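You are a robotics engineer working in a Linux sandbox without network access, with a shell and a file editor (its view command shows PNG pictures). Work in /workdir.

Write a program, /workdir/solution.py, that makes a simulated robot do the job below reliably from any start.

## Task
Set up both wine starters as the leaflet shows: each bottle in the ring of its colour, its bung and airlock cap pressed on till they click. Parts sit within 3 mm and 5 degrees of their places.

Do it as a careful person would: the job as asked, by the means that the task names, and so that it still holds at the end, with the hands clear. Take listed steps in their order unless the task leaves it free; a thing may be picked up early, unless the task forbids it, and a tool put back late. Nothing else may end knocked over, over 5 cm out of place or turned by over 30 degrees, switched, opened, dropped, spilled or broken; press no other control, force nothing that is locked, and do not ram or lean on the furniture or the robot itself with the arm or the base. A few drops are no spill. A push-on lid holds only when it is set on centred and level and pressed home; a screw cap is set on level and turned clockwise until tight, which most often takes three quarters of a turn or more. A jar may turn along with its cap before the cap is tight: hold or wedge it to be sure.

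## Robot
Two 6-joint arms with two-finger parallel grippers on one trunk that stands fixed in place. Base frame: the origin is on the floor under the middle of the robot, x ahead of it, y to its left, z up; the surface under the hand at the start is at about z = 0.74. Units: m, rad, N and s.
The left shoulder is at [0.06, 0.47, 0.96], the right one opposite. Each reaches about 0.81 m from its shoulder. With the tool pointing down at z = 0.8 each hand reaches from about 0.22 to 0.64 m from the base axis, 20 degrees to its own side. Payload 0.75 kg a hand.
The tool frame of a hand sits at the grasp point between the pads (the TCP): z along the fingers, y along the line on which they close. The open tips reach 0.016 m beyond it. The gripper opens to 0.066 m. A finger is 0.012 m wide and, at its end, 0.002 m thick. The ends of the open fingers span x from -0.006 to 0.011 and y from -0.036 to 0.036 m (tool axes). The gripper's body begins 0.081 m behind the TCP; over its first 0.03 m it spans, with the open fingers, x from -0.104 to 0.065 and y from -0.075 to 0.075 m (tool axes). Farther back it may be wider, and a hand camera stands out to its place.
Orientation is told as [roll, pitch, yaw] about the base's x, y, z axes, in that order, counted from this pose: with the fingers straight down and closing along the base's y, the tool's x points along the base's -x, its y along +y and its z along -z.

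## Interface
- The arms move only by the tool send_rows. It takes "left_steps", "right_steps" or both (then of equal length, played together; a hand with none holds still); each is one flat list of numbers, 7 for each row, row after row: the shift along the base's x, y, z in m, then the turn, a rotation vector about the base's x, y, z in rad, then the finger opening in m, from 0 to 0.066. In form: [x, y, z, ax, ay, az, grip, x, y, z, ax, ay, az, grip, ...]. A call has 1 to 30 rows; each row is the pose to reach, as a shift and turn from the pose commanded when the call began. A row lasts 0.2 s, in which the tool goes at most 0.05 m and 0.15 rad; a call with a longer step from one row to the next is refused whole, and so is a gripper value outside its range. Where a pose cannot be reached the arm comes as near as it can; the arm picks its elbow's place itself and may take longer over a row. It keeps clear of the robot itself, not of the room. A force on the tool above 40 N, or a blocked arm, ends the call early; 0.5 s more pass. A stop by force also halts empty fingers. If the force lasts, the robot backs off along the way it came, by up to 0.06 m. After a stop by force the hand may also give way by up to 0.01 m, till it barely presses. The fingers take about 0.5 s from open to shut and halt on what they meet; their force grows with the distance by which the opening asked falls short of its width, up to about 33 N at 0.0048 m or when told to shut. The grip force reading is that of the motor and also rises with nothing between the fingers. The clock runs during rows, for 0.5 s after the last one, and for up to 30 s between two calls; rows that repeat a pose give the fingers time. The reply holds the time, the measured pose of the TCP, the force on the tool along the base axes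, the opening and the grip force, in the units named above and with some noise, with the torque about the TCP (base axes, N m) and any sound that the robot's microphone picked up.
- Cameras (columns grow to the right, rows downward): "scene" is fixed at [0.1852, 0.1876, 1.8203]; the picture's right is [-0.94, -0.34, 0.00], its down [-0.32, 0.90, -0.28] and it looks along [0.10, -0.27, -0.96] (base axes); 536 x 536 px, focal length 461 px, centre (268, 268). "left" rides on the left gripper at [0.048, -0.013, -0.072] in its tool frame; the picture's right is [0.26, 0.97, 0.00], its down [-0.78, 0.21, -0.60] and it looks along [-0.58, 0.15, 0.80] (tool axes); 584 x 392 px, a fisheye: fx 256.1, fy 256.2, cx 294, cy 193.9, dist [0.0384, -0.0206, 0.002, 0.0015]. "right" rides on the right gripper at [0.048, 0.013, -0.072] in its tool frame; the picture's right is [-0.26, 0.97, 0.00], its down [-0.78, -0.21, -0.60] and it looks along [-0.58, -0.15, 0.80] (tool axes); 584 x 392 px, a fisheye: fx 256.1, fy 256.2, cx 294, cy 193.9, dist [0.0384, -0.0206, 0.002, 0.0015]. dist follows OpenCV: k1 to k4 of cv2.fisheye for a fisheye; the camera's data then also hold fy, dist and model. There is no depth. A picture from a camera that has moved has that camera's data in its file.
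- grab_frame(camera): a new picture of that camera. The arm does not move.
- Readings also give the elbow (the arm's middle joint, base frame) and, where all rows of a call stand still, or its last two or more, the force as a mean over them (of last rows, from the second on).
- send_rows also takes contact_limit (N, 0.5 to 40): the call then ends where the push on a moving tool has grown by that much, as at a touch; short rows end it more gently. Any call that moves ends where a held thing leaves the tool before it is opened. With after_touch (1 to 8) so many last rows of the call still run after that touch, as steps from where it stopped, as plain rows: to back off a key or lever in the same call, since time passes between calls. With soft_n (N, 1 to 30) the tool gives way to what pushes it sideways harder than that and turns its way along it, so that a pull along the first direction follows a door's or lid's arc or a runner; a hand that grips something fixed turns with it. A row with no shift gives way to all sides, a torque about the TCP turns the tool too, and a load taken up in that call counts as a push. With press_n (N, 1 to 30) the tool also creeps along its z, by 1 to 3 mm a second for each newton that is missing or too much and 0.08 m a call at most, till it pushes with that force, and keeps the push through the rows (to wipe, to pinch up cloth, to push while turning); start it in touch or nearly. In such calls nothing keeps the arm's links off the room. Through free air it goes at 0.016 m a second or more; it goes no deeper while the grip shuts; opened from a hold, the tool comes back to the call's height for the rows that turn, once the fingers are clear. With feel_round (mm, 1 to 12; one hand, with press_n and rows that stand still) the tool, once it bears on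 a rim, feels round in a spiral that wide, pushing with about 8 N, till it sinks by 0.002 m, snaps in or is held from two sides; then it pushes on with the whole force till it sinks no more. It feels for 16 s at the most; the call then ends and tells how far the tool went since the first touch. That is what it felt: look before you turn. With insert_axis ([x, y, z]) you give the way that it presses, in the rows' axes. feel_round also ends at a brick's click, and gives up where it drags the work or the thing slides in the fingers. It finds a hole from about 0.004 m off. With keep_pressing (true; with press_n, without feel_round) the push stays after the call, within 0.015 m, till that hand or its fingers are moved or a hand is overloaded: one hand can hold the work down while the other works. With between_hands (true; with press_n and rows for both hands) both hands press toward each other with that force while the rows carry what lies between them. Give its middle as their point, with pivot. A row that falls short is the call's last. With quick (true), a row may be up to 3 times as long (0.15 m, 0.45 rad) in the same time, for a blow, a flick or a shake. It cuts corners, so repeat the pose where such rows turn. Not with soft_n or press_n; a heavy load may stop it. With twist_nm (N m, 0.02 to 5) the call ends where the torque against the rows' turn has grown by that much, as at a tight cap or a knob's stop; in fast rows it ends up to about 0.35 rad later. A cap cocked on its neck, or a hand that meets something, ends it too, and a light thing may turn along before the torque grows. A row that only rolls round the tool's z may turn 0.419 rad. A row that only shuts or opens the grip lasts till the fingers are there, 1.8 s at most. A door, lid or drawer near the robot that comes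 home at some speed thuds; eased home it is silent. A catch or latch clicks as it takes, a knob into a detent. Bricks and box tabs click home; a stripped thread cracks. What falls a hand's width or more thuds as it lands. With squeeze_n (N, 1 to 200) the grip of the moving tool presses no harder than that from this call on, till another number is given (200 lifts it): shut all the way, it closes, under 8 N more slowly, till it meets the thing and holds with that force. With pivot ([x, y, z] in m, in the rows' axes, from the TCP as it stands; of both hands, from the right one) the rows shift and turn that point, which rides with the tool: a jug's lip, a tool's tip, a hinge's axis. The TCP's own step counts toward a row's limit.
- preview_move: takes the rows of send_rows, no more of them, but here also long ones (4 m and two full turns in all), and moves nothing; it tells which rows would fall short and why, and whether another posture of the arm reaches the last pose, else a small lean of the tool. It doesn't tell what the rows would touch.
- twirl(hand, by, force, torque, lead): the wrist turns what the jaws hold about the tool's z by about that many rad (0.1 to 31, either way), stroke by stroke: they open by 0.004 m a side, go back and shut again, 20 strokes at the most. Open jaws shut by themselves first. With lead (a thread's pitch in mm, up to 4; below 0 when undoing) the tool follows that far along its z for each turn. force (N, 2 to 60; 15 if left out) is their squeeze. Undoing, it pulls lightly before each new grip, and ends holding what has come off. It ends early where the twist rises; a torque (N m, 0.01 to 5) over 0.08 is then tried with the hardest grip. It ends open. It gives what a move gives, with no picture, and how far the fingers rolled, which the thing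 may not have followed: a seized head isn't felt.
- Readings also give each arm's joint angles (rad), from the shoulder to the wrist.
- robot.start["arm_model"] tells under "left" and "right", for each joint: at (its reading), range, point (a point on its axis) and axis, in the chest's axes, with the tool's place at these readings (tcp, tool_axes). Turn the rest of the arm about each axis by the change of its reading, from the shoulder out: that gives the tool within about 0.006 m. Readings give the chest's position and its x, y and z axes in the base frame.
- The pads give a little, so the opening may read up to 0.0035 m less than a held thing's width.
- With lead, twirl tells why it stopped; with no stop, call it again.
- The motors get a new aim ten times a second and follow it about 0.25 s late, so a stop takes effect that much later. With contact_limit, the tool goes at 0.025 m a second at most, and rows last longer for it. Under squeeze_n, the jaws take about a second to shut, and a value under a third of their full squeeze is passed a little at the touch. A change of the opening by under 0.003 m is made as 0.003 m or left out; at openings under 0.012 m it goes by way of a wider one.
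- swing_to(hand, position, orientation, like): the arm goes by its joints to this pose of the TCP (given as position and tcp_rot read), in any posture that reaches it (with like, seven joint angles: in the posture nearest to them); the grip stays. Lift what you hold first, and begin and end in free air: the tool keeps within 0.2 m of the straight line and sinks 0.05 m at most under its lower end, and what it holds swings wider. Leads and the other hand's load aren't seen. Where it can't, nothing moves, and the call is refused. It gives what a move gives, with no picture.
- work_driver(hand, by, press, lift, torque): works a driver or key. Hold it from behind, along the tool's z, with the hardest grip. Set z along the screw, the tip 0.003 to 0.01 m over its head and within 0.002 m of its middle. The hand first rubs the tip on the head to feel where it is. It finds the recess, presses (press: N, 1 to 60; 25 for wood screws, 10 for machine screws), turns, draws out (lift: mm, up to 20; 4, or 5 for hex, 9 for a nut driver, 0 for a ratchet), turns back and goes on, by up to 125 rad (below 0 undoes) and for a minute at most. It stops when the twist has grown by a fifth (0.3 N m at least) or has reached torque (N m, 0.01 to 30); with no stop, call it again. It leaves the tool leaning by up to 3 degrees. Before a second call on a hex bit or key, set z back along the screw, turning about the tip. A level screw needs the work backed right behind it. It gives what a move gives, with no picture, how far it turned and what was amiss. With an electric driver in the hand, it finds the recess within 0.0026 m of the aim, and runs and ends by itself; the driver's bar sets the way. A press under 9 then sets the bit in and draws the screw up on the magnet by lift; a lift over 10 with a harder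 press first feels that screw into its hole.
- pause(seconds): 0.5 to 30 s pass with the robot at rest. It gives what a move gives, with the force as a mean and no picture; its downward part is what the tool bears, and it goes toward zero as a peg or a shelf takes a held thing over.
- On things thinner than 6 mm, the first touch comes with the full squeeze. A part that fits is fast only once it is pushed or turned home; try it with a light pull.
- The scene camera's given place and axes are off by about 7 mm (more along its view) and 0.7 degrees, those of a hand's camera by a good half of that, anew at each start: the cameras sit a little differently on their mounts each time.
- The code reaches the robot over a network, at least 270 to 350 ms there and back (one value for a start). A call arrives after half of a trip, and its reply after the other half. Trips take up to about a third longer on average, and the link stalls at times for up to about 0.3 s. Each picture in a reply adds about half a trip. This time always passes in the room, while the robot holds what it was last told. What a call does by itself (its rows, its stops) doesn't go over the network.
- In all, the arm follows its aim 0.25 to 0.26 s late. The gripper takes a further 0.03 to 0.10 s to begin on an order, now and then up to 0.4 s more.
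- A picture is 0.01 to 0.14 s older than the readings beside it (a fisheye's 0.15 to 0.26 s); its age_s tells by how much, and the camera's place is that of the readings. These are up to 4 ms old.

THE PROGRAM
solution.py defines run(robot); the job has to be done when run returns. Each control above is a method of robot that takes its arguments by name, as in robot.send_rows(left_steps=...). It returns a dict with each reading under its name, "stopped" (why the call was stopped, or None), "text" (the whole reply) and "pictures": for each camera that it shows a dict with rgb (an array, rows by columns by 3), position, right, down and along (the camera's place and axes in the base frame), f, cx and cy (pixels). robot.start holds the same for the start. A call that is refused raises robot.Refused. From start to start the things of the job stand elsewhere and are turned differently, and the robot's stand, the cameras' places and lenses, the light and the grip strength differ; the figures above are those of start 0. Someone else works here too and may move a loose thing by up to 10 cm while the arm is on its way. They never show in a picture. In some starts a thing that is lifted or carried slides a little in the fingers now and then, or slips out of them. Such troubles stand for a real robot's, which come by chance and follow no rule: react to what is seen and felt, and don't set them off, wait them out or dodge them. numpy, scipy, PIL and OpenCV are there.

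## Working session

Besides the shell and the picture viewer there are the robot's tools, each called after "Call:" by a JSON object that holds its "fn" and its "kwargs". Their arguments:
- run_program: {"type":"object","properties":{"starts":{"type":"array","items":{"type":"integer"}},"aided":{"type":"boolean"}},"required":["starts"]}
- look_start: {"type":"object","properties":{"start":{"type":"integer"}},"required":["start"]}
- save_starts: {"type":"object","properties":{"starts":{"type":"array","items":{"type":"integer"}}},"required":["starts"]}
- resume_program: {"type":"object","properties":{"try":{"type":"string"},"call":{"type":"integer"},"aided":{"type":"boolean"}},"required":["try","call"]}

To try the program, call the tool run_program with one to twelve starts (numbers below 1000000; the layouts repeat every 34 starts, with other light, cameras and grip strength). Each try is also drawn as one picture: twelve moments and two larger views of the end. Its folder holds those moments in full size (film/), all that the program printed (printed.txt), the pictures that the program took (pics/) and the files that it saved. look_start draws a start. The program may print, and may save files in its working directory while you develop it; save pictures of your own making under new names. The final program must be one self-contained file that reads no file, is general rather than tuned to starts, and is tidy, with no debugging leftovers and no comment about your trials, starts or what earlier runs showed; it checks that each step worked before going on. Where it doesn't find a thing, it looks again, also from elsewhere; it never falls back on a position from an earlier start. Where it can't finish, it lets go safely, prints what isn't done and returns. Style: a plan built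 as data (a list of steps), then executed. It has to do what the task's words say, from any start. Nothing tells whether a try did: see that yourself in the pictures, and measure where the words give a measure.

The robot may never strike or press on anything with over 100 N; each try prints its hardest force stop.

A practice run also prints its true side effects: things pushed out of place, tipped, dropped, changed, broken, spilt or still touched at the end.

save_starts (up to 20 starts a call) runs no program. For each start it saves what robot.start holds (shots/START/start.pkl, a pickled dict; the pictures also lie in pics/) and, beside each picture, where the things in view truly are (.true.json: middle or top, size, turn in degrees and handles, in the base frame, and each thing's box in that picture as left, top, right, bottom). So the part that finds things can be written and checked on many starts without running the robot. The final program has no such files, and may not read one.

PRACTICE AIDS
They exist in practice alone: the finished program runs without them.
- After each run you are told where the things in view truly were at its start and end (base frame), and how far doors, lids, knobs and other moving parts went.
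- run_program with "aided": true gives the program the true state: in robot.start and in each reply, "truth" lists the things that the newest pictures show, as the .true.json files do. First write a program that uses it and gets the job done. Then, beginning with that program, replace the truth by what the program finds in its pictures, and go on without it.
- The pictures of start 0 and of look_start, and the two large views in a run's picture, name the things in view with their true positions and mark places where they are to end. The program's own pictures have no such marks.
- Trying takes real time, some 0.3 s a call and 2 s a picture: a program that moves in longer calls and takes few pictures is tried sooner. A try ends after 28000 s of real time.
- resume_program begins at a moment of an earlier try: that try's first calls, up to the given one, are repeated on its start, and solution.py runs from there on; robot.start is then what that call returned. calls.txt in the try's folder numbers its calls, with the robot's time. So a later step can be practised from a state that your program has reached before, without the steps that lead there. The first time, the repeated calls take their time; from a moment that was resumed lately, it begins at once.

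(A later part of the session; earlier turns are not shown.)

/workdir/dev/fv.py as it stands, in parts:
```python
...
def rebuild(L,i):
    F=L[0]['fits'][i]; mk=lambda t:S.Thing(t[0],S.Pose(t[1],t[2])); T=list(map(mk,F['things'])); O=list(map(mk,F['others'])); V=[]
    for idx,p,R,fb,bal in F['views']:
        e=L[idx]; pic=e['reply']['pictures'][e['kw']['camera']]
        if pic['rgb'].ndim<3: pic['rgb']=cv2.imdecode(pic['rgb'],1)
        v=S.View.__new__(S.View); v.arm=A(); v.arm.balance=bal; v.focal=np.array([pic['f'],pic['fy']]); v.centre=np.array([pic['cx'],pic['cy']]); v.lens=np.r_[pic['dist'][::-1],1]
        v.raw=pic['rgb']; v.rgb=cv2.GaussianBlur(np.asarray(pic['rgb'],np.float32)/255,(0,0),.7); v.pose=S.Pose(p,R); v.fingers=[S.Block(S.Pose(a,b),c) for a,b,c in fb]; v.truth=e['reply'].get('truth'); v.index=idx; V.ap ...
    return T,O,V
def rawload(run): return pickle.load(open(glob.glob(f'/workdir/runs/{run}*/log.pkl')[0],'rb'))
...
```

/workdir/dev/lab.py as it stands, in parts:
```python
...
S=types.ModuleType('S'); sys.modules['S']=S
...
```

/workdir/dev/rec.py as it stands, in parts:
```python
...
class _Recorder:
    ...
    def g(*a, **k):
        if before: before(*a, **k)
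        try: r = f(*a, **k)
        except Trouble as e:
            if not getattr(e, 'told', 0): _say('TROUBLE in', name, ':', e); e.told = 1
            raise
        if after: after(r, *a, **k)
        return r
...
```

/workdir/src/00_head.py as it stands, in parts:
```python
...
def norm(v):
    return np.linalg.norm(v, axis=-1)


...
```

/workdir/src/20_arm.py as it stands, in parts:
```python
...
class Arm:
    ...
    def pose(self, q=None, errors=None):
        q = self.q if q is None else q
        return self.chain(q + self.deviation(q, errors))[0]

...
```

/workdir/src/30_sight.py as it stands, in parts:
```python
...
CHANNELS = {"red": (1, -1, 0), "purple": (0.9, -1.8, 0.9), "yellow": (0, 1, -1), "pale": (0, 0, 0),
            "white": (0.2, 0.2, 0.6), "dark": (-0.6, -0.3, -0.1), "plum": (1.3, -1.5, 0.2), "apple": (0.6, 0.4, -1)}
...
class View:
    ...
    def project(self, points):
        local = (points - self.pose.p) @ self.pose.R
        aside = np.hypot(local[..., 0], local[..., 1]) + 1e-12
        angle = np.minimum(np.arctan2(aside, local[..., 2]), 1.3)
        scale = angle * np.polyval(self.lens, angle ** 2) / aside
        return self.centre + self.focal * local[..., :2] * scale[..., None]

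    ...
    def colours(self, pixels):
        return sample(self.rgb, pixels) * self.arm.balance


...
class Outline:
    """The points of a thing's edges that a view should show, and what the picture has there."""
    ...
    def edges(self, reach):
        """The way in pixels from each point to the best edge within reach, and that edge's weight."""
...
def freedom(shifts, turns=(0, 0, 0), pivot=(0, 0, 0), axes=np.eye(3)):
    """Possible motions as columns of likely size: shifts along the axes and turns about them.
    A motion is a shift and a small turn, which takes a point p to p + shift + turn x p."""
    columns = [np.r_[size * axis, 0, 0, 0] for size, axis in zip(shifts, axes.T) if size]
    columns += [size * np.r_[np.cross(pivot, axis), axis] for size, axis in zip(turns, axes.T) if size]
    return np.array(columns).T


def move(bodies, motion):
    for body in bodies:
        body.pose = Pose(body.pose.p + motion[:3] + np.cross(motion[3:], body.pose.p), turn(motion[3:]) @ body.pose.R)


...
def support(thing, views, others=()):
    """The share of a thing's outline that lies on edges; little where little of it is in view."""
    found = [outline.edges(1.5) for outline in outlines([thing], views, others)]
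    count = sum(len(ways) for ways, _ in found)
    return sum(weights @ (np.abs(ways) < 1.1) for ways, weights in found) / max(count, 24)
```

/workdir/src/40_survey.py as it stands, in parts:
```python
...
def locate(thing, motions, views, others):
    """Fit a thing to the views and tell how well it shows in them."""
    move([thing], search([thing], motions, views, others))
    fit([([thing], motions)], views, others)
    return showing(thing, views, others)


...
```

```bash
cd /workdir && cat dev/rec.py dev/lab.py dev/fv.py dev/ed.py dev/p1.py dev/dims.py; ls runs; ls v | head -50
```

```text
# ---- development recorder (not part of the final program)
import pickle as _pickle, copy as _copy, time as _time
np.set_printoptions(precision=1, suppress=True, linewidth=200)
_LOG, _TXT, _NOW = [], open('trace.txt', 'w'), [0.0]
def _say(*a):
    print(f'[{len(_LOG) - 1} {_NOW[0]:.0f}s]', *a, file=_TXT, flush=True)
class _Recorder:
    def __init__(self, robot):
        self._r = robot; self.start = robot.start; self.Refused = robot.Refused
        _LOG.append(dict(name='start', reply=dict(robot.start)))
    def __getattr__(self, name):
        def call(**kw):
            try: reply = getattr(self._r, name)(**kw)
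            except self.Refused as e:
                _LOG.append(dict(name=name, kw=kw, refused=str(e))); _say('REFUSED', name, e); raise
            keep = dict(reply); keep.pop('text', None)
            if keep.get('pictures'): keep['pictures'] = {c: dict(p, rgb=cv2.imencode('.png', np.asarray(p['rgb'], np.uint8))[1]) for c, p in keep['pictures'].items()}
            _LOG.append(dict(name=name, kw=kw, reply=keep)); _NOW[0] = reply.get('time_s', _NOW[0])
            odd = {k: v for k, v in reply.items() if not k.startswith(('left_', 'right_', 'chest', 'truth', 'pictures', 'text', 'time_s', 'stops so', 'taken', 'head pan')) and 'allow a turn' not in k and v is not None}
            if odd and name != 'preview_move': _say('   !!', str(odd)[:260])
            return reply
        return call
def _plain(t): return (t.name, t.pose.p.copy(), t.pose.R.copy())
def _wrap(owner, name, before=None, after=None):
    get = owner.get if isinstance(owner, dict) else lambda n, d=None: getattr(owner, n, d)
    f = get(name, None)
    if f is None: return
    def g(*a, **k):
        if before: before(*a, **k)
        try: r = f(*a, **k)
        except Trouble as e:
            if not getattr(e, 'told', 0): _say('TROUBLE in', name, ':', e); e.told = 1
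            raise
        if after: after(r, *a, **k)
        return r
    if isinstance(owner, dict): owner[name] = g
    else: setattr(owner, name, g)
_G = globals()
def _tag(views, *a, **k):
    for i, v in enumerate(views): v.index = len(_LOG) - len(views) + i
_wrap(Robot, 'look', after=_tag)
_FITS, _QUIET = [], [0]
def _after_fit(r, free, views, others=(), *a, **k):
    if _QUIET[0]: return
    things = list(dict.fromkeys(b for g, _ in free for b in g if isinstance(b, Thing)))
    _FITS.append(dict(things=[_plain(t) for t in things], others=[_plain(t) for t in others if t not in things and isinstance(t, Thing)],
                      views=[(v.index, v.pose.p.copy(), v.pose.R.copy(), [(b.pose.p, b.pose.R, b.faces) for b in v.fingers], v.arm.balance) for v in views]))
    _say('    fit', len(_FITS) - 1, ' '.join(f"{t.name}:" + '/'.join(f'{showing(t, [v], others):.1f}' for v in views) for t in things))
_wrap(_G, 'fit', after=_after_fit)
def _q1(*a, **k): _QUIET[0] = 1; _say('survey')
def _q0(r, w, *a, **k):
    _QUIET[0] = 0
    _say('stock', ' '.join(f"{t.name}{(t.pose.p * 1e3).round().astype(int).tolist()}" + ('' if t.pose.axis[2] > .99 else f'z{t.pose.axis[2]:.2f}') for t in w.world.things).replace(', ', ','))
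    _LOG[-1]['calibration'] = [(a.errors, a.mount.p, a.mount.R, a.balance) for a in w.arms]
_wrap(Worker, 'survey', _q1, _q0)
def _hand(arm):
    h = arm.held.pose; g = h.inverse() @ PAD * 1e3
    return f'pad-on-part h{g[2]:.1f} r{norm(g[:2]):.1f} tilt{np.degrees(angle_between((arm.pose() @ h).axis, UP)):.1f} gap{arm.gap * 1e3:.1f}'
def _pos(s): 
    return f'{s.position() * 1e3} ang{np.degrees(angle_between((s.arm.pose() @ s.arm.held.pose).axis, s.seat.pose.axis)):.1f}'
_wrap(Worker, 'pick', lambda w, hold, part: _say('PICK', part.name, hold.arm.side, f'cost {hold.cost:.1f} pitch {np.degrees(angle_between(-hold.tool.axis, part.pose.axis)):.0f}', part.pose.p * 1e3))
_wrap(Worker, 'find_again', after=lambda r, w, arm, part, *a: _say('  found', part.pose.p * 1e3, f'tilt{np.degrees(angle_between(part.pose.axis, UP)):.1f}'))
_wrap(Worker, 'check_hold', after=lambda r, w, arm: _say('  hold', _hand(arm)))
_wrap(Seating, 'measure', lambda s, *a, **k: _say('  before ', _pos(s)) if s.arm.held else 0, lambda r, s, *a, **k: _say('  measure', _pos(s), _hand(s.arm), f'seat tilt{np.degrees(angle_between(s.seat.pose.axis, UP)):.1f}', 'offset', s.offset.p * 1e3) if s.arm.held else 0)
_SEAT = [None]
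for _n in ('approach', 'enter', 'lower', 'press'):
    _wrap(Seating, _n, lambda s, *a, _n=_n, **k: (_SEAT.__setitem__(0, s), _say(' ', _n)), lambda r, s, *a, **k: _SEAT.__setitem__(0, None))
def _after_step(r, arm, goal, point):
    s = _SEAT[0]
    if s and s.arm.held: _say('      step', _pos(s), f'load {arm.payload:.0f} fz {arm.force[2]:.0f} gap {arm.gap * 1e3:.1f}')
    else: _say('      step miss', arm.miss(goal, point)[:3] * 1e3)
_wrap(Arm, 'step', after=_after_step)
for _n in ('let_go', 'watch', 'seat', 'set_down', 'recover', 'choose', 'rise', 'verify', 'relay', 'tamp'): _wrap(Worker, _n, lambda *a, _n=_n, **k: _say(' ', _n))
_run = run
def run(robot):
    try: _run(_Recorder(robot))
    finally:
        _LOG[0]['fits'] = _FITS; _pickle.dump(_LOG, open('log.pkl', 'wb')); _say('end; cpu', round(_time.process_time()))
"""offline access to recorded runs"""
import sys,pickle,glob,numpy as np,cv2,time
sys.path.insert(0,'/workdir/dev')
from mont import mont
np.set_printoptions(precision=2,suppress=True,linewidth=200)
import types
S=types.ModuleType('S'); sys.modules['S']=S
for f in sorted(glob.glob('/workdir/src/*.py')): exec(compile(open(f).read(),f,'exec'),S.__dict__)
def load(run):
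    L=pickle.load(open(glob.glob(f'/workdir/runs/{run}/log.pkl')[0],'rb'))
    for e in L[1:]:
        for p in (e.get('reply',{}).get('pictures') or {}).values(): p['rgb']=cv2.imdecode(p['rgb'],1)
    return L
class Fake:
    class Refused(Exception): pass
    def __init__(s,L): s.start=L[0]['reply']
def views(run):
    L=load(run); robot=S.Robot(Fake(L)); V=[]; truth={}
    for i,e in enumerate(L):
        r=e.get('reply') or {}
        if 'left_position' in r: robot.take_in(r)
        for t in r.get('truth') or []:
            if not any(u['name']==t['name'] and np.linalg.norm(np.subtract(u['centre'],t['centre']))<.01 for u in truth.values()): truth[len(truth)]=t
        if e['name']=='grab_frame' and e['kw']['camera'] in('left','right'):
            c=e['kw']['camera']; a=robot.arms[c=='right']; v=S.View(r['pictures'][c],a); v.index=i; v.truth=r.get('truth'); v.raw=r['pictures'][c]['rgb']; V.append(v)
    return robot,V,list(truth.values()),L
def bgr(v): return np.ascontiguousarray(v.raw[:,:,::-1])
SURVEYS=['012_start25','012_start3']+[f'013_start{i}' for i in(0,6,7,8,20,23,29,31)]
def draw(v,things,others=(),z=3,crop=None,half=60,gain=1.):
    """overlay of outlines; crop around a 3-D point"""
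    im=np.clip(v.raw[:,:,::-1]*v.arm.balance[::-1]*gain,0,255).astype(np.uint8); o=np.zeros(2)
    if crop is not None:
        c=v.project(np.array(crop,float)); o=np.round(c-half); im=cv2.getRectSubPix(im,(2*half,2*half),tuple(map(float,o+half-.5)))
    im=cv2.resize(im,None,fx=z,fy=z,interpolation=cv2.INTER_CUBIC)
    for t in things:
        O=S.Outline(t,v,others)
        if not len(O): continue
        w,g=O.edges(1.5)
        for p,a,b in zip(O.pixels,w,g):
            cv2.circle(im,tuple(np.round(((p-o+.5)*z-.5)*16).astype(int)),int(16*max(1,z/3)),(0,255,0) if b>.3 and abs(a)<1.1 else (255,0,255),-1,cv2.LINE_AA,4)
    return im
def true_things(truth):
    out=[]
    for t in truth:
        n={'bored bung':'bung','airlock':'airlock','airlock bell':'bell','airlock cap':'cap','plum starter bottle':'plum bottle','apple starter bottle':'apple bottle'}.get(t['name']); c=np.array(t['centre'])
        if n:
            th=S.Thing(n,S.Pose(c)); th.pose=S.Pose(c-[0,0,th.height/2]); th.tilt=t['tilt']; out.append(th)
        if t['name']=='bottle board':
            a=np.radians(t['yaw']); d=np.array([np.cos(a),np.sin(a),0])*.07; c=np.r_[c[:2],.754]+np.array([-np.sin(a),np.cos(a),0])*.004
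            out+=[S.Thing('purple ring',S.Pose(c-d)),S.Thing('yellow ring',S.Pose(c+d))]
    return out
def calibrated(run):
    robot,V,truth,L=views(run); T=true_things(truth)
    for a,(e,p,R,b) in zip(robot.arms,pickle.load(open(f'/workdir/dev/c_{run}.pkl','rb'))): a.errors=e; a.mount=S.Pose(p,R); a.balance=b
    for v in V: v.place()
    return robot,V,T,truth
"""fv.py run fit-numbers... : overlays of recorded fits"""
from lab import *
class A: pass
def rebuild(L,i):
    F=L[0]['fits'][i]; mk=lambda t:S.Thing(t[0],S.Pose(t[1],t[2])); T=list(map(mk,F['things'])); O=list(map(mk,F['others'])); V=[]
    for idx,p,R,fb,bal in F['views']:
        e=L[idx]; pic=e['reply']['pictures'][e['kw']['camera']]
        if pic['rgb'].ndim<3: pic['rgb']=cv2.imdecode(pic['rgb'],1)
        v=S.View.__new__(S.View); v.arm=A(); v.arm.balance=bal; v.focal=np.array([pic['f'],pic['fy']]); v.centre=np.array([pic['cx'],pic['cy']]); v.lens=np.r_[pic['dist'][::-1],1]
        v.raw=pic['rgb']; v.rgb=cv2.GaussianBlur(np.asarray(pic['rgb'],np.float32)/255,(0,0),.7); v.pose=S.Pose(p,R); v.fingers=[S.Block(S.Pose(a,b),c) for a,b,c in fb]; v.truth=e['reply'].get('truth'); v.index=idx; V.append(v)
    return T,O,V
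def rawload(run): return pickle.load(open(glob.glob(f'/workdir/runs/{run}*/log.pkl')[0],'rb'))
def tile(v,T,O,size=400,plain=False,zoom=1.):
    pts=np.vstack([t.pose@t.surface for t in T]); px=v.project(pts); ok=v.covers(px); 
    if ok.sum()>3: px=px[ok]
    c=(px.max(0)+px.min(0))/2; half=int(max((px.max(0)-px.min(0)).max()/2/zoom+12,25)); z=size/(2*half)
    ray=v.rays(c[None])[0]
    im=draw(v,[] if plain else T,O+T,z=z,crop=v.pose.p+.1*ray,half=half); im=cv2.resize(im,(size,size))
    if v.pose.R[2,1]>0: im=np.ascontiguousarray(im[::-1,::-1])
    return im
if __name__=='__main__':
    L=rawload(sys.argv[1]); ims=[]
    for a in sys.argv[2:]:
        plain='p' in a; top='t' in a; i=int(a.strip('pt')); T,O,V=rebuild(L,i)
        for v in V:
            im=tile(v,T,O,plain=plain) if not top else None
            if top:
                im=tile(v,T[:1],O+T[1:],plain=plain,zoom=.6) if plain else None
                if im is None:
                    pts=T[0].pose.p; half=int(np.clip(0.045/S.norm(pts-v.pose.p)*256,25,150)); im=cv2.resize(draw(v,T,O+T,z=200/half,crop=pts,half=half),(400,400))
                    if v.pose.R[2,1]>0: im=np.ascontiguousarray(im[::-1,::-1])
            cv2.putText(im,f'{a} #{v.index}',(4,16),0,.55,(255,255,0),1); ims.append(im)
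    n=4 if len(ims)>6 else min(3,len(ims)); ims+=[0*ims[0]]*(-len(ims)%n)
    cv2.imwrite('/workdir/v/m.png',np.vstack([np.hstack(ims[i:i+n]) for i in range(0,len(ims),n)]))
import glob
def P(n): return glob.glob(f'/workdir/src/{n}*.py')[0] if not n.startswith('/') else n
def sub(n, old, new):
    s=open(P(n)).read(); assert s.count(old)==1,(n,s.count(old),old); open(P(n),'w').write(s.replace(old,new))
def between(n, a, b, new):
    s=open(P(n)).read(); i=s.index(a); j=s.index(b,i) if b else len(s); open(P(n),'w').write(s[:i]+new+s[j:])
from lab import *
import json
def layout(i):
    T={}
    for c in('scene','left','right'):
        for t in json.load(open(f'/workdir/shots/{i}/pics/000_{c}.true.json'))['things']: T.setdefault((t['name'],tuple(t['centre'])),t)
    truth=list(T.values()); TT=true_things(truth); W=S.World()
    for u in TT:
        if 'ring' in u.name: W.stacks[u.name.split()[0]]=[u]
        else:
            if u.tilt>45: a=np.radians([t for t in truth if t['tilt']>45][0]['yaw']); R=S.about_z(a)@S.about_y(np.pi/2); u.pose=S.Pose(u.middle-R[:,2]*u.height/2,R)
            W.loose.append(u)
    for t in truth:
        P=S.Pose(np.r_[t['centre'][:2],.74],S.about_z(np.radians(t['yaw'])))
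        if 'board' in t['name']: W.blocks.append(S.Block(P,S.box_faces(.27,.12,.014)))
    for t in truth:
        P=S.Pose(np.r_[t['centre'][:2],.74],S.about_z(np.radians(t['yaw'])))
        if 'block' in t['name']: W.blocks.append(S.Block(P,S.box_faces(.12,.056,.028)))
        if 'leaflet' in t['name']:
            sl=S.unit([.265,0,.0965]); W.blocks.append(S.Block(P@S.Pose(np.array([0,-.0965,0]),S.about_z(np.pi/2)),np.array([[-sl[0],0,sl[2],0],[*sl,.193*sl[0]],[0,1,0,.21],[0,-1,0,.21],[0,0,1,.265]])))
    st=pickle.load(open(f'/workdir/shots/{i}/start.pkl','rb')); robot=S.Robot(Fake([dict(reply=st)]))
    return robot,W
if __name__=='__main__':
  for i in range(int(sys.argv[1]),int(sys.argv[2])):
    robot,W=layout(i); out=[]; t0=time.time()
    for name in('bottle','bung','airlock','bell','cap'):
        cols=['purple','yellow']; best=None
        for col in cols:
            n={'purple':'plum bottle','yellow':'apple bottle'}[col] if name=='bottle' else name
            st=W.stacks[col]; seat=[t for t in st if t.name!='bell'][-1]; target=S.home_pose(n,seat).shifted(S.FITTINGS[n].drop*S.UP); ms=[]
            parts=sorted([p for p in W.loose if p.name==n],key=lambda p:p.pose.p[1]*np.sign(W.stacks['yellow'][0].pose.p[1]-W.stacks['purple'][0].pose.p[1]))
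            if not parts: out.append(n[:4]+':missing'); st.append(S.Thing(n,S.home_pose(n,seat))); continue
            p=parts[0]
            ob=[t for t in W.things if t is not p]+W.blocks
            m=S.best_move(robot.arms,p,target,(ob,[o for o in ob if o not in st[-2:]]),True,lambda:0)
            W.loose.remove(p); st.append(S.Thing(n,S.home_pose(n,seat)))
            if m:
                a=m.pick.arm; o=robot.other(a); q=[a.solve(x) for x in(m.place.tool,m.place.tool.shifted(S.LIFT*S.UP),S.backed(m.place.tool))]
                pt=seat.pose@[0,0,seat.height+(.03 if name=='bottle' else .005)]; eye=(m.place.tool@a.mount).p
                ql=S.outlook(o,pt,S.unit(S.level(pt-eye)),W.things+W.blocks+[S.Limb(a,*q)],[t for t in W.things if t not in st]+W.blocks[2:])
                out.append(f"{n[:4]}:{a.side[0]}{np.degrees(S.angle_between(-m.place.tool.axis,S.UP)):.0f}c{m.cost:.1f}e{min(a.solve(t.shifted(h*S.UP))[2] for t in(m.pick.tool,m.place.tool) for h in(0,S.LIFT)):.2f}"+('/--' if ql is None else ''))
            else: out.append(n[:4]+':RELAY')
    print(i,' '.join(out),round(time.time()-t0),flush=True)
from lab import *
from dataclasses import replace
def score(items,i,width=1.0,part=None):
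    tot=0;n=0
    for u,v,others in items:
        class One:
            middle,height,radius=u.middle,u.height,u.radius
            def lines(s,view):
                keep=S.drum_edges
                S.drum_edges=lambda d,e,sp: keep(d,e,sp) if d is u.drums[i] else iter(())
                try: return list(u.lines(view))
                finally: S.drum_edges=keep
        o=One()
        if not o.lines(v): continue
        O=S.Outline(o,v,[t for t in others if t is not u])
        if len(O): tot+=np.tanh(O.contrast(O.pixels[None],width)/.2).sum(); n+=len(O)
    return tot/max(n,1)
def scan(names,items,i,fields,span,step,apply=True):
    base={n:S.SHAPES[n] for n in names}; ds=np.arange(-span,span+1e-6,step); sc=[]
    def put(d):
        for n in names:
            D=list(base[n]); D[i]=replace(D[i],**{f:round(getattr(D[i],f)+d,2) for f in fields}); S.SHAPES[n]=tuple(D)
    for d in ds: put(d); sc.append(score(items,i))
    k=int(np.argmax(sc)); d=ds[k]
    if 0<k<len(ds)-1: d+=step*.5*(sc[k-1]-sc[k+1])/(sc[k-1]-2*sc[k]+sc[k+1])
    put(d if apply else 0); print('  ',names[0],i,fields,'d',round(d,2),'->',round(getattr(base[names[0]][i],fields[0])+d,2),np.round(sc,2))
if __name__=='__main__':
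    data=[calibrated(r) for r in SURVEYS[:8]]
    for rnd in range(2):
        I={}
        for robot,V,T,truth in data:
            for u in T:
                if getattr(u,'tilt',0) or not('bottle' in u.name or 'ring' in u.name or 'airlock' in u.name): continue
                f=S.freedom(u,[.007,.007,0])
                if not rnd: S.search(u,f,V,T)
                S.fit({u:f},V,T)
                I.setdefault(u.name.split()[-1],[]).extend((u,v,T) for v in sorted([v for v in V if v.sees(u.middle[None])[0]],key=lambda v:S.norm(v.pose.p-u.middle))[:5])
        B=['plum bottle','apple bottle']; R=['purple ring','yellow ring']; sp=[6,2][rnd]; st=[1.5,.5][rnd]
        for i,f in((1,['bottom']),(1,['top']),(1,['radius']),(0,['top']),(0,['radius']),(0,['bottom']),(2,['top','bottom']),(2,['radius']),(2,['bore'])): scan(B,I['bottle'],i,f,sp/(3 if f[0] in('radius','bore') else 1),st/(3 if f[0] in('radius','bore') else 1))
        for f in('radius','bore','top','bottom'): scan(R,I['ring'],0,[f],2,.5)
        for i,f in((1,['radius']),(1,['bottom']),(2,['top','bottom']),(3,['radius']),(3,['bore']),(3,['top','bottom'])): scan(['airlock'],I['airlock'],i,f,2,.5)
002_start1
004_start12
005_start24
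006_start24
007_start19
007_start24
007_start42
008_start19
009_start24
010_start24
011_start24
012_start0
012_start25
012_start3
013_start0
013_start20
013_start23
013_start29
013_start31
013_start6
013_start7
013_start8
014_start1
015_start1
015_start2
016_start1
016_start2
017_start1
017_start2
leaf1.png
m.png
sheet0.png
sheet18.png
sheet27.png
sheet9.png
```

```bash
cd /workdir/dev && grep -v 'before\|step miss' ../runs/017_start2/trace.txt | cut -c1-220 | head -70; python3 fv.py 017_start2 11p 12p 13p 11 12 13
```

```text
[0 0s]   rise
[4 8s] survey
[54 96s] stock purple ring[451,34,754] yellow ring[451,-105,754] plum bottle[572,-45,740] apple bottle[408,371,742] bung[599,141,739] bung[286,131,740] airlock[234,-250,739] airlock[382,-242,739] bell[293,-274,740] bell[
[54 96s]   choose
[54 96s] PICK apple bottle left cost 0.3 pitch 44 [407.5 371.2 742. ]
[59 118s]     fit 0 apple bottle:2.2
[59 118s]   found [408.7 372.4 741.7] tilt0.4
[62 123s]     fit 1 apple bottle:2.1
[62 123s]   found [409.  371.3 742.7] tilt0.6
[65 127s]     fit 2 apple bottle:1.8
[65 127s]   found [409.6 368.7 740.1] tilt0.7
[70 133s]     fit 3 apple bottle:2.1
[70 133s]   hold pad-on-part h136.3 r2.9 tilt0.4 gap38.3
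[73 138s]     fit 4 apple bottle:2.3
[73 138s]   hold pad-on-part h136.2 r3.1 tilt0.8 gap38.3
[73 138s]   seat
[77 150s]   watch
[78 157s]   approach
[81 158s]     fit 5 apple bottle:2.0/1.9 yellow ring:0.0/1.7
[81 158s]   measure [ 4.1  2.8 42.1] ang0.5 pad-on-part h136.5 r2.7 tilt0.5 gap38.3 seat tilt0.3 offset [-2.5 -1.7 -2.2]
[85 162s]     fit 6 apple bottle:2.3/1.9 yellow ring:0.0/1.7
[85 162s]   measure [-1.4 -1.  29.2] ang0.1 pad-on-part h136.4 r3.0 tilt0.2 gap38.3 seat tilt0.2 offset [-2.2 -2.8 -2.2]
[85 162s]   enter
[86 165s]       step [-1.  -1.2 23.8] ang0.0 load 5 fz -3 gap 38.3
[87 166s]       step [-0.7 -1.1 23.2] ang0.0 load 5 fz 1 gap 38.3
[90 168s]     fit 7 apple bottle:2.3/1.9 yellow ring:0.0/1.7
[90 168s]   measure [-0.2 -0.6 21.9] ang0.2 pad-on-part h136.3 r3.1 tilt0.3 gap38.3 seat tilt0.3 offset [-2.3 -2.7 -2.2]
[91 170s]       step [-1.5  3.7 12.8] ang1.1 load 5 fz -4 gap 38.3
[91 170s]   press
[92 171s]       step [ 1.4  0.4 10.5] ang0.4 load 5 fz -4 gap 38.0
[93 172s]       step [3.7 0.2 8.2] ang0.4 load 5 fz -1 gap 38.0
[94 174s]       step [1.9 0.4 3.8] ang0.4 load 5 fz 1 gap 38.0
[95 175s]       step [ 1.5  1.1 -0.6] ang0.5 load 5 fz -0 gap 38.0
[96 176s]       step [-0.7  1.2 -1. ] ang0.7 load 5 fz -8 gap 38.0
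[97 178s]       step [-1.1  1.9 -0.7] ang0.9 load 2 fz -7 gap 38.0
[98 179s]       step [-1.3  1.7 -3.1] ang1.1 load -1 fz -0 gap 38.0
[99 180s]       step [-1.4  1.1 -2.8] ang1.0 load -1 fz -4 gap 38.0
[100 181s]   let_go
[106 189s]     fit 8 apple bottle:2.2/2.1 yellow ring:0.0/1.7
[107 196s]   choose
[107 196s] PICK plum bottle right cost 0.4 pitch 35 [571.6 -44.8 739.8]
[112 209s]     fit 9 plum bottle:2.0
[112 209s]   found [568.9 -44.9 739.8] tilt0.5
[115 214s]     fit 10 plum bottle:1.6
[115 214s]   found [569.2 -44.7 738.4] tilt0.5
[118 218s]     fit 11 plum bottle:1.2
[118 218s]   found [568.7 -44.6 738.4] tilt0.7
[125 227s]     fit 12 plum bottle:1.3
[125 227s]   hold pad-on-part h137.4 r2.6 tilt1.7 gap39.1
[128 231s]     fit 13 plum bottle:0.7
[128 231s] TROUBLE in check_hold : the plum bottle is not in the hand as it should be
[128 231s] end; cpu 14
```

View /workdir/v/m.png

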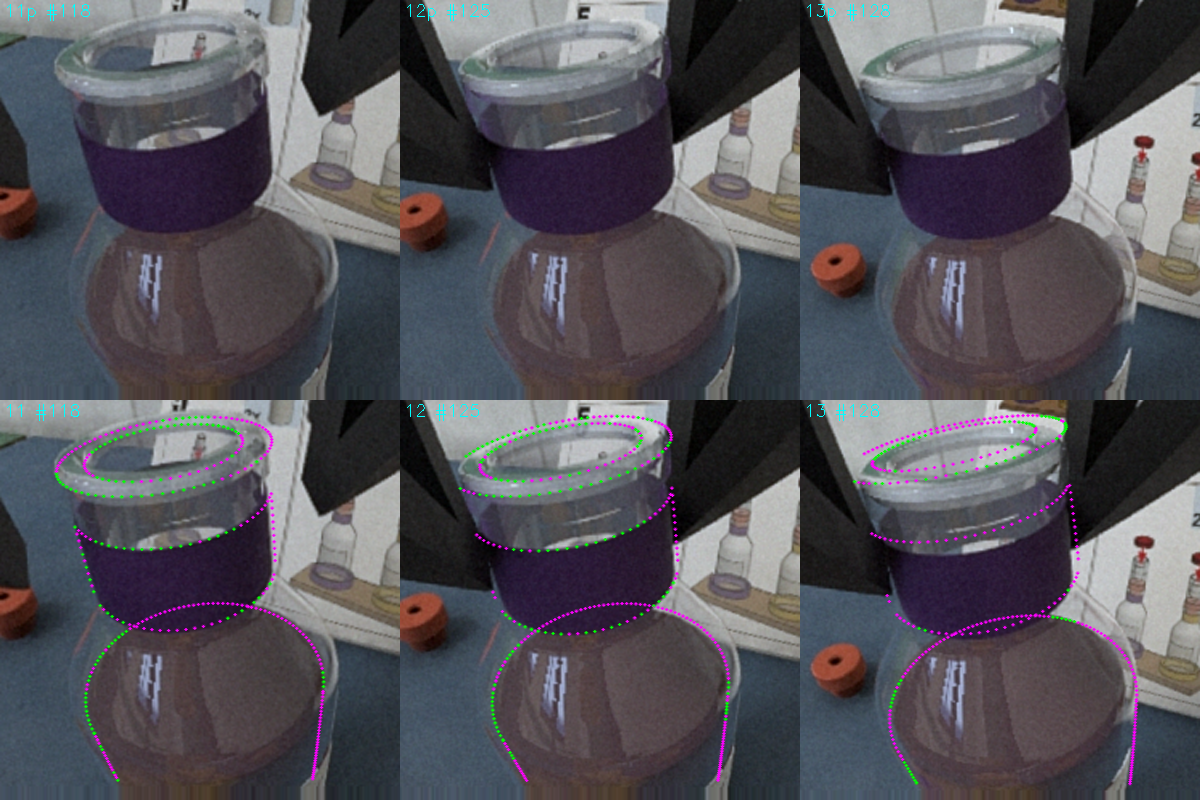

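```bash
cd /workdir/dev && cat > ft.py <<'EOF'
"""robustness of single-thing fits on recorded views"""
from fv import *
RUNS=['015_start1','015_start2','016_start1','016_start2','017_start1','017_start2']
def cases(runs=RUNS):
    out=[]
    for r in runs:
        L=rawload(r)
        for i in range(len(L[0]['fits'])):
            T,O,V=rebuild(L,i)
            for k,v in enumerate(V):
                for t in T:
                    if len(S.Outline(t,v,O+T))>30: out.append((r,i,k,t,O+[u for u in T if u is not t],v))
        del L
    return out
def test(C,names,n=4,verbose=False):
    rnd=np.random.default_rng(1); res={}
    for r,i,k,t,O,v in C:
        if not any(a in t.name for a in names): continue
        ps=[];ss=[]
        for j in range(n):
            u=S.replace(t); M=S.freedom([.0025]*3,[.015,.015,0],t.pose@[0,0,t.height*.8]); S.move([u],M@rnd.standard_normal(5)*.8)
            S.locate(u,M,[v],O); ps.append(v.project(u.pose@[0,0,t.height*.9])); ss.append(S.support(u,[v],O))
        ps=np.array(ps); spread=S.norm(ps-np.median(ps,0)).max()
        res.setdefault((t.name,k),[]).append((np.median(ss),min(ss),spread))
        if verbose and (spread>1.5): print('   ',r,i,k,t.name,np.round(ss,2),round(spread,1))
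    for key,a in sorted(res.items()):
        a=np.array(a); print(key,len(a),'support med %.2f p10 %.2f min %.2f'%(np.median(a[:,0]),np.percentile(a[:,0],10),a[:,1].min()),'spread med %.2f bad %d'%(np.median(a[:,2]),(a[:,2]>1.5).sum()))
if __name__=='__main__':
    C=cases(); print(len(C)); t0=time.time()
    test(C,sys.argv[1:] or ['bottle','bung','airlock','ring'],verbose=True); print(time.time()-t0)
EOF
python3 ft.py
```

```text
321
    015_start1 40 0 airlock [0.53 0.54 0.49 0.53] 4.2
    015_start1 42 1 airlock [0.51 0.44 0.54 0.51] 1.5
    015_start2 2 0 apple bottle [0.66 0.65 0.65 0.66] 3.6
    015_start2 4 0 apple bottle [0.7  0.7  0.7  0.68] 3.6
    016_start1 4 0 plum bottle [0.33 0.34 0.32 0.38] 1.7
    016_start1 41 0 airlock [0.69 0.64 0.68 0.62] 4.1
    016_start1 41 1 airlock [0.54 0.32 0.55 0.51] 15.2
    016_start1 42 1 airlock [0.44 0.4  0.39 0.47] 4.2
    016_start1 43 1 airlock [0.25 0.48 0.47 0.44] 10.6
    017_start1 5 0 plum bottle [0.33 0.33 0.31 0.33] 4.5
    017_start1 29 0 bung [0.23 0.24 0.24 0.23] 1.8
    017_start2 11 0 plum bottle [0.29 0.32 0.32 0.31] 2.3
('airlock', 0) 18 support med 0.62 p10 0.53 min 0.49 spread med 0.25 bad 2
('airlock', 1) 8 support med 0.51 p10 0.44 min 0.25 spread med 1.00 bad 4
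('apple bottle', 0) 63 support med 0.76 p10 0.62 min 0.47 spread med 0.12 bad 2
('apple bottle', 1) 33 support med 0.67 p10 0.57 min 0.51 spread med 0.09 bad 0
('bung', 0) 56 support med 0.80 p10 0.65 min 0.23 spread med 0.16 bad 1
('bung', 1) 25 support med 0.93 p10 0.84 min 0.70 spread med 0.14 bad 0
('plum bottle', 0) 50 support med 0.44 p10 0.33 min 0.21 spread med 0.11 bad 3
('plum bottle', 1) 28 support med 0.52 p10 0.31 min 0.21 spread med 0.11 bad 0
('purple ring', 0) 3 support med 0.91 p10 0.89 min 0.87 spread med 0.24 bad 0
('purple ring', 1) 12 support med 0.64 p10 0.56 min 0.52 spread med 0.10 bad 0
('yellow ring', 1) 25 support med 0.85 p10 0.74 min 0.58 spread med 0.06 bad 0
78.6854944229126
```

```bash
cd /workdir/dev && cat > ft2.py <<'EOF'
from ft import *
C=cases(['015_start2','016_start1','017_start2'])
def contrast_fn(kind):
    def contrast(self,pixels,width):
        a,b=self.view.colours(pixels-width*self.normals),self.view.colours(pixels+width*self.normals)
        if kind=='lin': step=a-b
        elif kind=='sqrt': step=np.sqrt(a)-np.sqrt(b)
        else: step=kind[0]*np.log((a+kind[1])/(b+kind[1]))
        return np.where(self.mix.any(1),(step*self.mix).sum(-1),S.norm(step)*.6)
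    return contrast
def per_drum(C,name):
    # mean contrast per colour at fitted pose
    acc={}
    for r,i,k,t,O,v in C:
        if t.name!=name: continue
        o=S.Outline(t,v,O); w,g=o.edges(1.5); c=o.contrast((o.pixels+w[:,None]*o.normals)[None],1.)[0]
        noise=np.abs(o.contrast((o.pixels+6*o.normals)[None],1.)[0])
        for col,m in S.CHANNELS.items():
            sel=(o.mix==m).all(1)
            if sel.any(): acc.setdefault(col,[]).append((np.median(c[sel]),(g[sel]*(abs(w[sel])<1.1)).mean(),np.median(noise[sel]),sel.sum()))
    print('  ',name,{c:np.round(np.mean(a,0),3).tolist() for c,a in acc.items()})
for kind in('lin','sqrt',(.4,.1),(.35,.05)):
    S.Outline.contrast=contrast_fn(kind); print(kind)
    for n in('plum bottle','apple bottle','bung','airlock','purple ring'): per_drum(C,n)
S.Outline.contrast=contrast_fn((.4,.1))
for m in((1.3,-1.5,.2),(1,0,-1),(1.3,-.7,-.6),(1.5,-1,-.5),(2,-1.5,-.5),(2,-2,0)):
    S.CHANNELS['plum']=m; print(m); per_drum(C,'plum bottle')
EOF
python3 ft2.py
```

```text
lin
   plum bottle {'purple': [0.068, 0.653, 0.004, 54.032], 'white': [0.115, 0.712, 0.017, 79.778], 'plum': [0.023, 0.22, 0.008, 109.355]}
   apple bottle {'yellow': [0.099, 0.706, 0.004, 59.462], 'white': [0.112, 0.628, 0.017, 90.526], 'apple': [0.092, 0.74, 0.01, 115.974]}
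   bung {'red': [0.106, 0.829, 0.003, 81.303], 'dark': [0.08, 0.581, 0.015, 17.0]}
   airlock {'pale': [0.044, 0.4, 0.004, 136.231], 'white': [0.066, 0.432, 0.008, 103.5], 'dark': [0.113, 0.71, 0.005, 52.462]}
   purple ring {'purple': [0.054, 0.7, 0.002, 110.6]}
sqrt
   plum bottle {'purple': [0.082, 0.659, 0.004, 54.032], 'white': [0.085, 0.659, 0.014, 79.778], 'plum': [0.021, 0.185, 0.008, 109.355]}
   apple bottle {'yellow': [0.113, 0.739, 0.004, 59.462], 'white': [0.083, 0.558, 0.015, 90.526], 'apple': [0.076, 0.716, 0.009, 115.974]}
   bung {'red': [0.103, 0.781, 0.002, 81.303], 'dark': [0.075, 0.555, 0.013, 17.0]}
   airlock {'pale': [0.034, 0.344, 0.003, 136.231], 'white': [0.046, 0.384, 0.007, 103.5], 'dark': [0.108, 0.712, 0.004, 52.462]}
   purple ring {'purple': [0.082, 0.744, 0.002, 110.6]}
(0.4, 0.1)
   plum bottle {'purple': [0.101, 0.657, 0.004, 54.032], 'white': [0.082, 0.646, 0.015, 79.778], 'plum': [0.023, 0.221, 0.009, 109.355]}
   apple bottle {'yellow': [0.136, 0.725, 0.004, 59.462], 'white': [0.079, 0.525, 0.016, 90.526], 'apple': [0.078, 0.718, 0.009, 115.974]}
   bung {'red': [0.115, 0.747, 0.002, 81.303], 'dark': [0.084, 0.556, 0.014, 17.0]}
   airlock {'pale': [0.033, 0.339, 0.003, 136.231], 'white': [0.045, 0.378, 0.007, 103.5], 'dark': [0.121, 0.719, 0.004, 52.462]}
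   purple ring {'purple': [0.102, 0.774, 0.003, 110.6]}
(0.35, 0.05)
   plum bottle {'purple': [0.109, 0.652, 0.004, 54.032], 'white': [0.079, 0.634, 0.014, 79.778], 'plum': [0.023, 0.222, 0.01, 109.355]}
   apple bottle {'yellow': [0.146, 0.707, 0.004, 59.462], 'white': [0.076, 0.513, 0.016, 90.526], 'apple': [0.077, 0.712, 0.009, 115.974]}
   bung {'red': [0.116, 0.727, 0.002, 81.303], 'dark': [0.086, 0.559, 0.014, 17.0]}
   airlock {'pale': [0.032, 0.33, 0.003, 136.231], 'white': [0.043, 0.368, 0.007, 103.5], 'dark': [0.124, 0.719, 0.004, 52.462]}
   purple ring {'purple': [0.116, 0.749, 0.003, 110.6]}
(1.3, -1.5, 0.2)
   plum bottle {'purple': [0.101, 0.657, 0.004, 54.032], 'white': [0.082, 0.646, 0.015, 79.778], 'plum': [0.023, 0.221, 0.009, 109.355]}
(1, 0, -1)
   plum bottle {'purple': [0.101, 0.657, 0.004, 54.032], 'white': [0.082, 0.646, 0.015, 79.778], 'plum': [0.021, 0.21, 0.012, 109.355]}
(1.3, -0.7, -0.6)
   plum bottle {'purple': [0.101, 0.657, 0.004, 54.032], 'white': [0.082, 0.646, 0.015, 79.778], 'plum': [0.026, 0.265, 0.012, 109.355]}
(1.5, -1, -0.5)
   plum bottle {'purple': [0.101, 0.657, 0.004, 54.032], 'white': [0.082, 0.646, 0.015, 79.778], 'plum': [0.029, 0.309, 0.013, 109.355]}
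(2, -1.5, -0.5)
   plum bottle {'purple': [0.101, 0.657, 0.004, 54.032], 'white': [0.082, 0.646, 0.015, 79.778], 'plum': [0.039, 0.387, 0.016, 109.355]}
(2, -2, 0)
   plum bottle {'purple': [0.101, 0.657, 0.004, 54.032], 'white': [0.082, 0.646, 0.015, 79.778], 'plum': [0.037, 0.38, 0.016, 109.355]}
```

```bash
cd /workdir/dev && grep 'fit' ../runs/016_start1/trace.txt | cut -c1-120 | head -50; python3 fv.py 016_start1 7p 7 16p 16
```

```text
[58 118s]     fit 0 plum bottle:2.0
[61 122s]     fit 1 plum bottle:1.8
[64 126s]     fit 2 plum bottle:1.4
[69 132s]     fit 3 plum bottle:1.5
[72 137s]     fit 4 plum bottle:1.2
[77 150s]     fit 5 plum bottle:1.6/1.2 purple ring:1.0/1.4
[81 154s]     fit 6 plum bottle:1.6/1.2 purple ring:1.2/1.4
[86 160s]     fit 7 plum bottle:1.7/0.8 purple ring:1.4/1.2
[104 183s]     fit 8 plum bottle:1.8/1.7 purple ring:1.8/1.2
[109 198s]     fit 9 apple bottle:2.1
[112 202s]     fit 10 apple bottle:2.1
[115 206s]     fit 11 apple bottle:2.6
[120 212s]     fit 12 apple bottle:2.6
[123 217s]     fit 13 apple bottle:2.5
[131 241s]     fit 14 apple bottle:2.6/1.7 yellow ring:0.0/1.7
[135 245s]     fit 15 apple bottle:2.3/1.9 yellow ring:0.0/1.8
[140 250s]     fit 16 apple bottle:2.3/1.7 yellow ring:0.0/1.8
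[165 283s]     fit 17 apple bottle:2.2/2.2 yellow ring:0.3/1.5
[170 300s]     fit 18 bung:1.6
[173 304s]     fit 19 bung:1.5
[176 308s]     fit 20 bung:1.4
[180 314s]     fit 21 bung:1.5
[183 319s]     fit 22 bung:1.8
[190 339s]     fit 23 bung:1.1/1.7 plum bottle:2.3/2.4
[194 344s]     fit 24 bung:1.1/1.9 plum bottle:2.2/2.3
[198 347s]     fit 25 bung:1.2/2.0 plum bottle:1.9/2.5
[222 379s]     fit 26 bung:1.8/2.0 plum bottle:1.7/2.2
[227 394s]     fit 27 bung:1.7
[230 398s]     fit 28 bung:1.5
[233 402s]     fit 29 bung:1.5
[239 411s]     fit 30 bung:1.6
[242 415s]     fit 31 bung:1.8
[249 434s]     fit 32 bung:1.5/1.3 apple bottle:2.3/1.8
[253 439s]     fit 33 bung:1.2/1.5 apple bottle:1.8/2.0
[261 448s]     fit 34 bung:1.2/1.6 apple bottle:1.9/2.2
[284 479s]     fit 35 bung:1.7/1.9 apple bottle:2.4/2.3
[291 502s]     fit 36 airlock:1.5
[294 506s]     fit 37 airlock:1.3
[297 510s]     fit 38 airlock:1.3
[303 519s]     fit 39 airlock:1.5
[306 523s]     fit 40 airlock:1.3
[314 546s]     fit 41 airlock:1.8/0.4 plum bottle:0.0/1.8 bung:1.7/1.7
[318 550s]     fit 42 airlock:1.7/0.5 plum bottle:0.5/1.8 bung:1.7/1.7
[325 558s]     fit 43 airlock:1.7/0.5 plum bottle:0.8/1.8 bung:1.9/1.6
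[353 594s]     fit 44 airlock:1.2/0.6 plum bottle:1.9/1.8 bung:0.9/1.5
```

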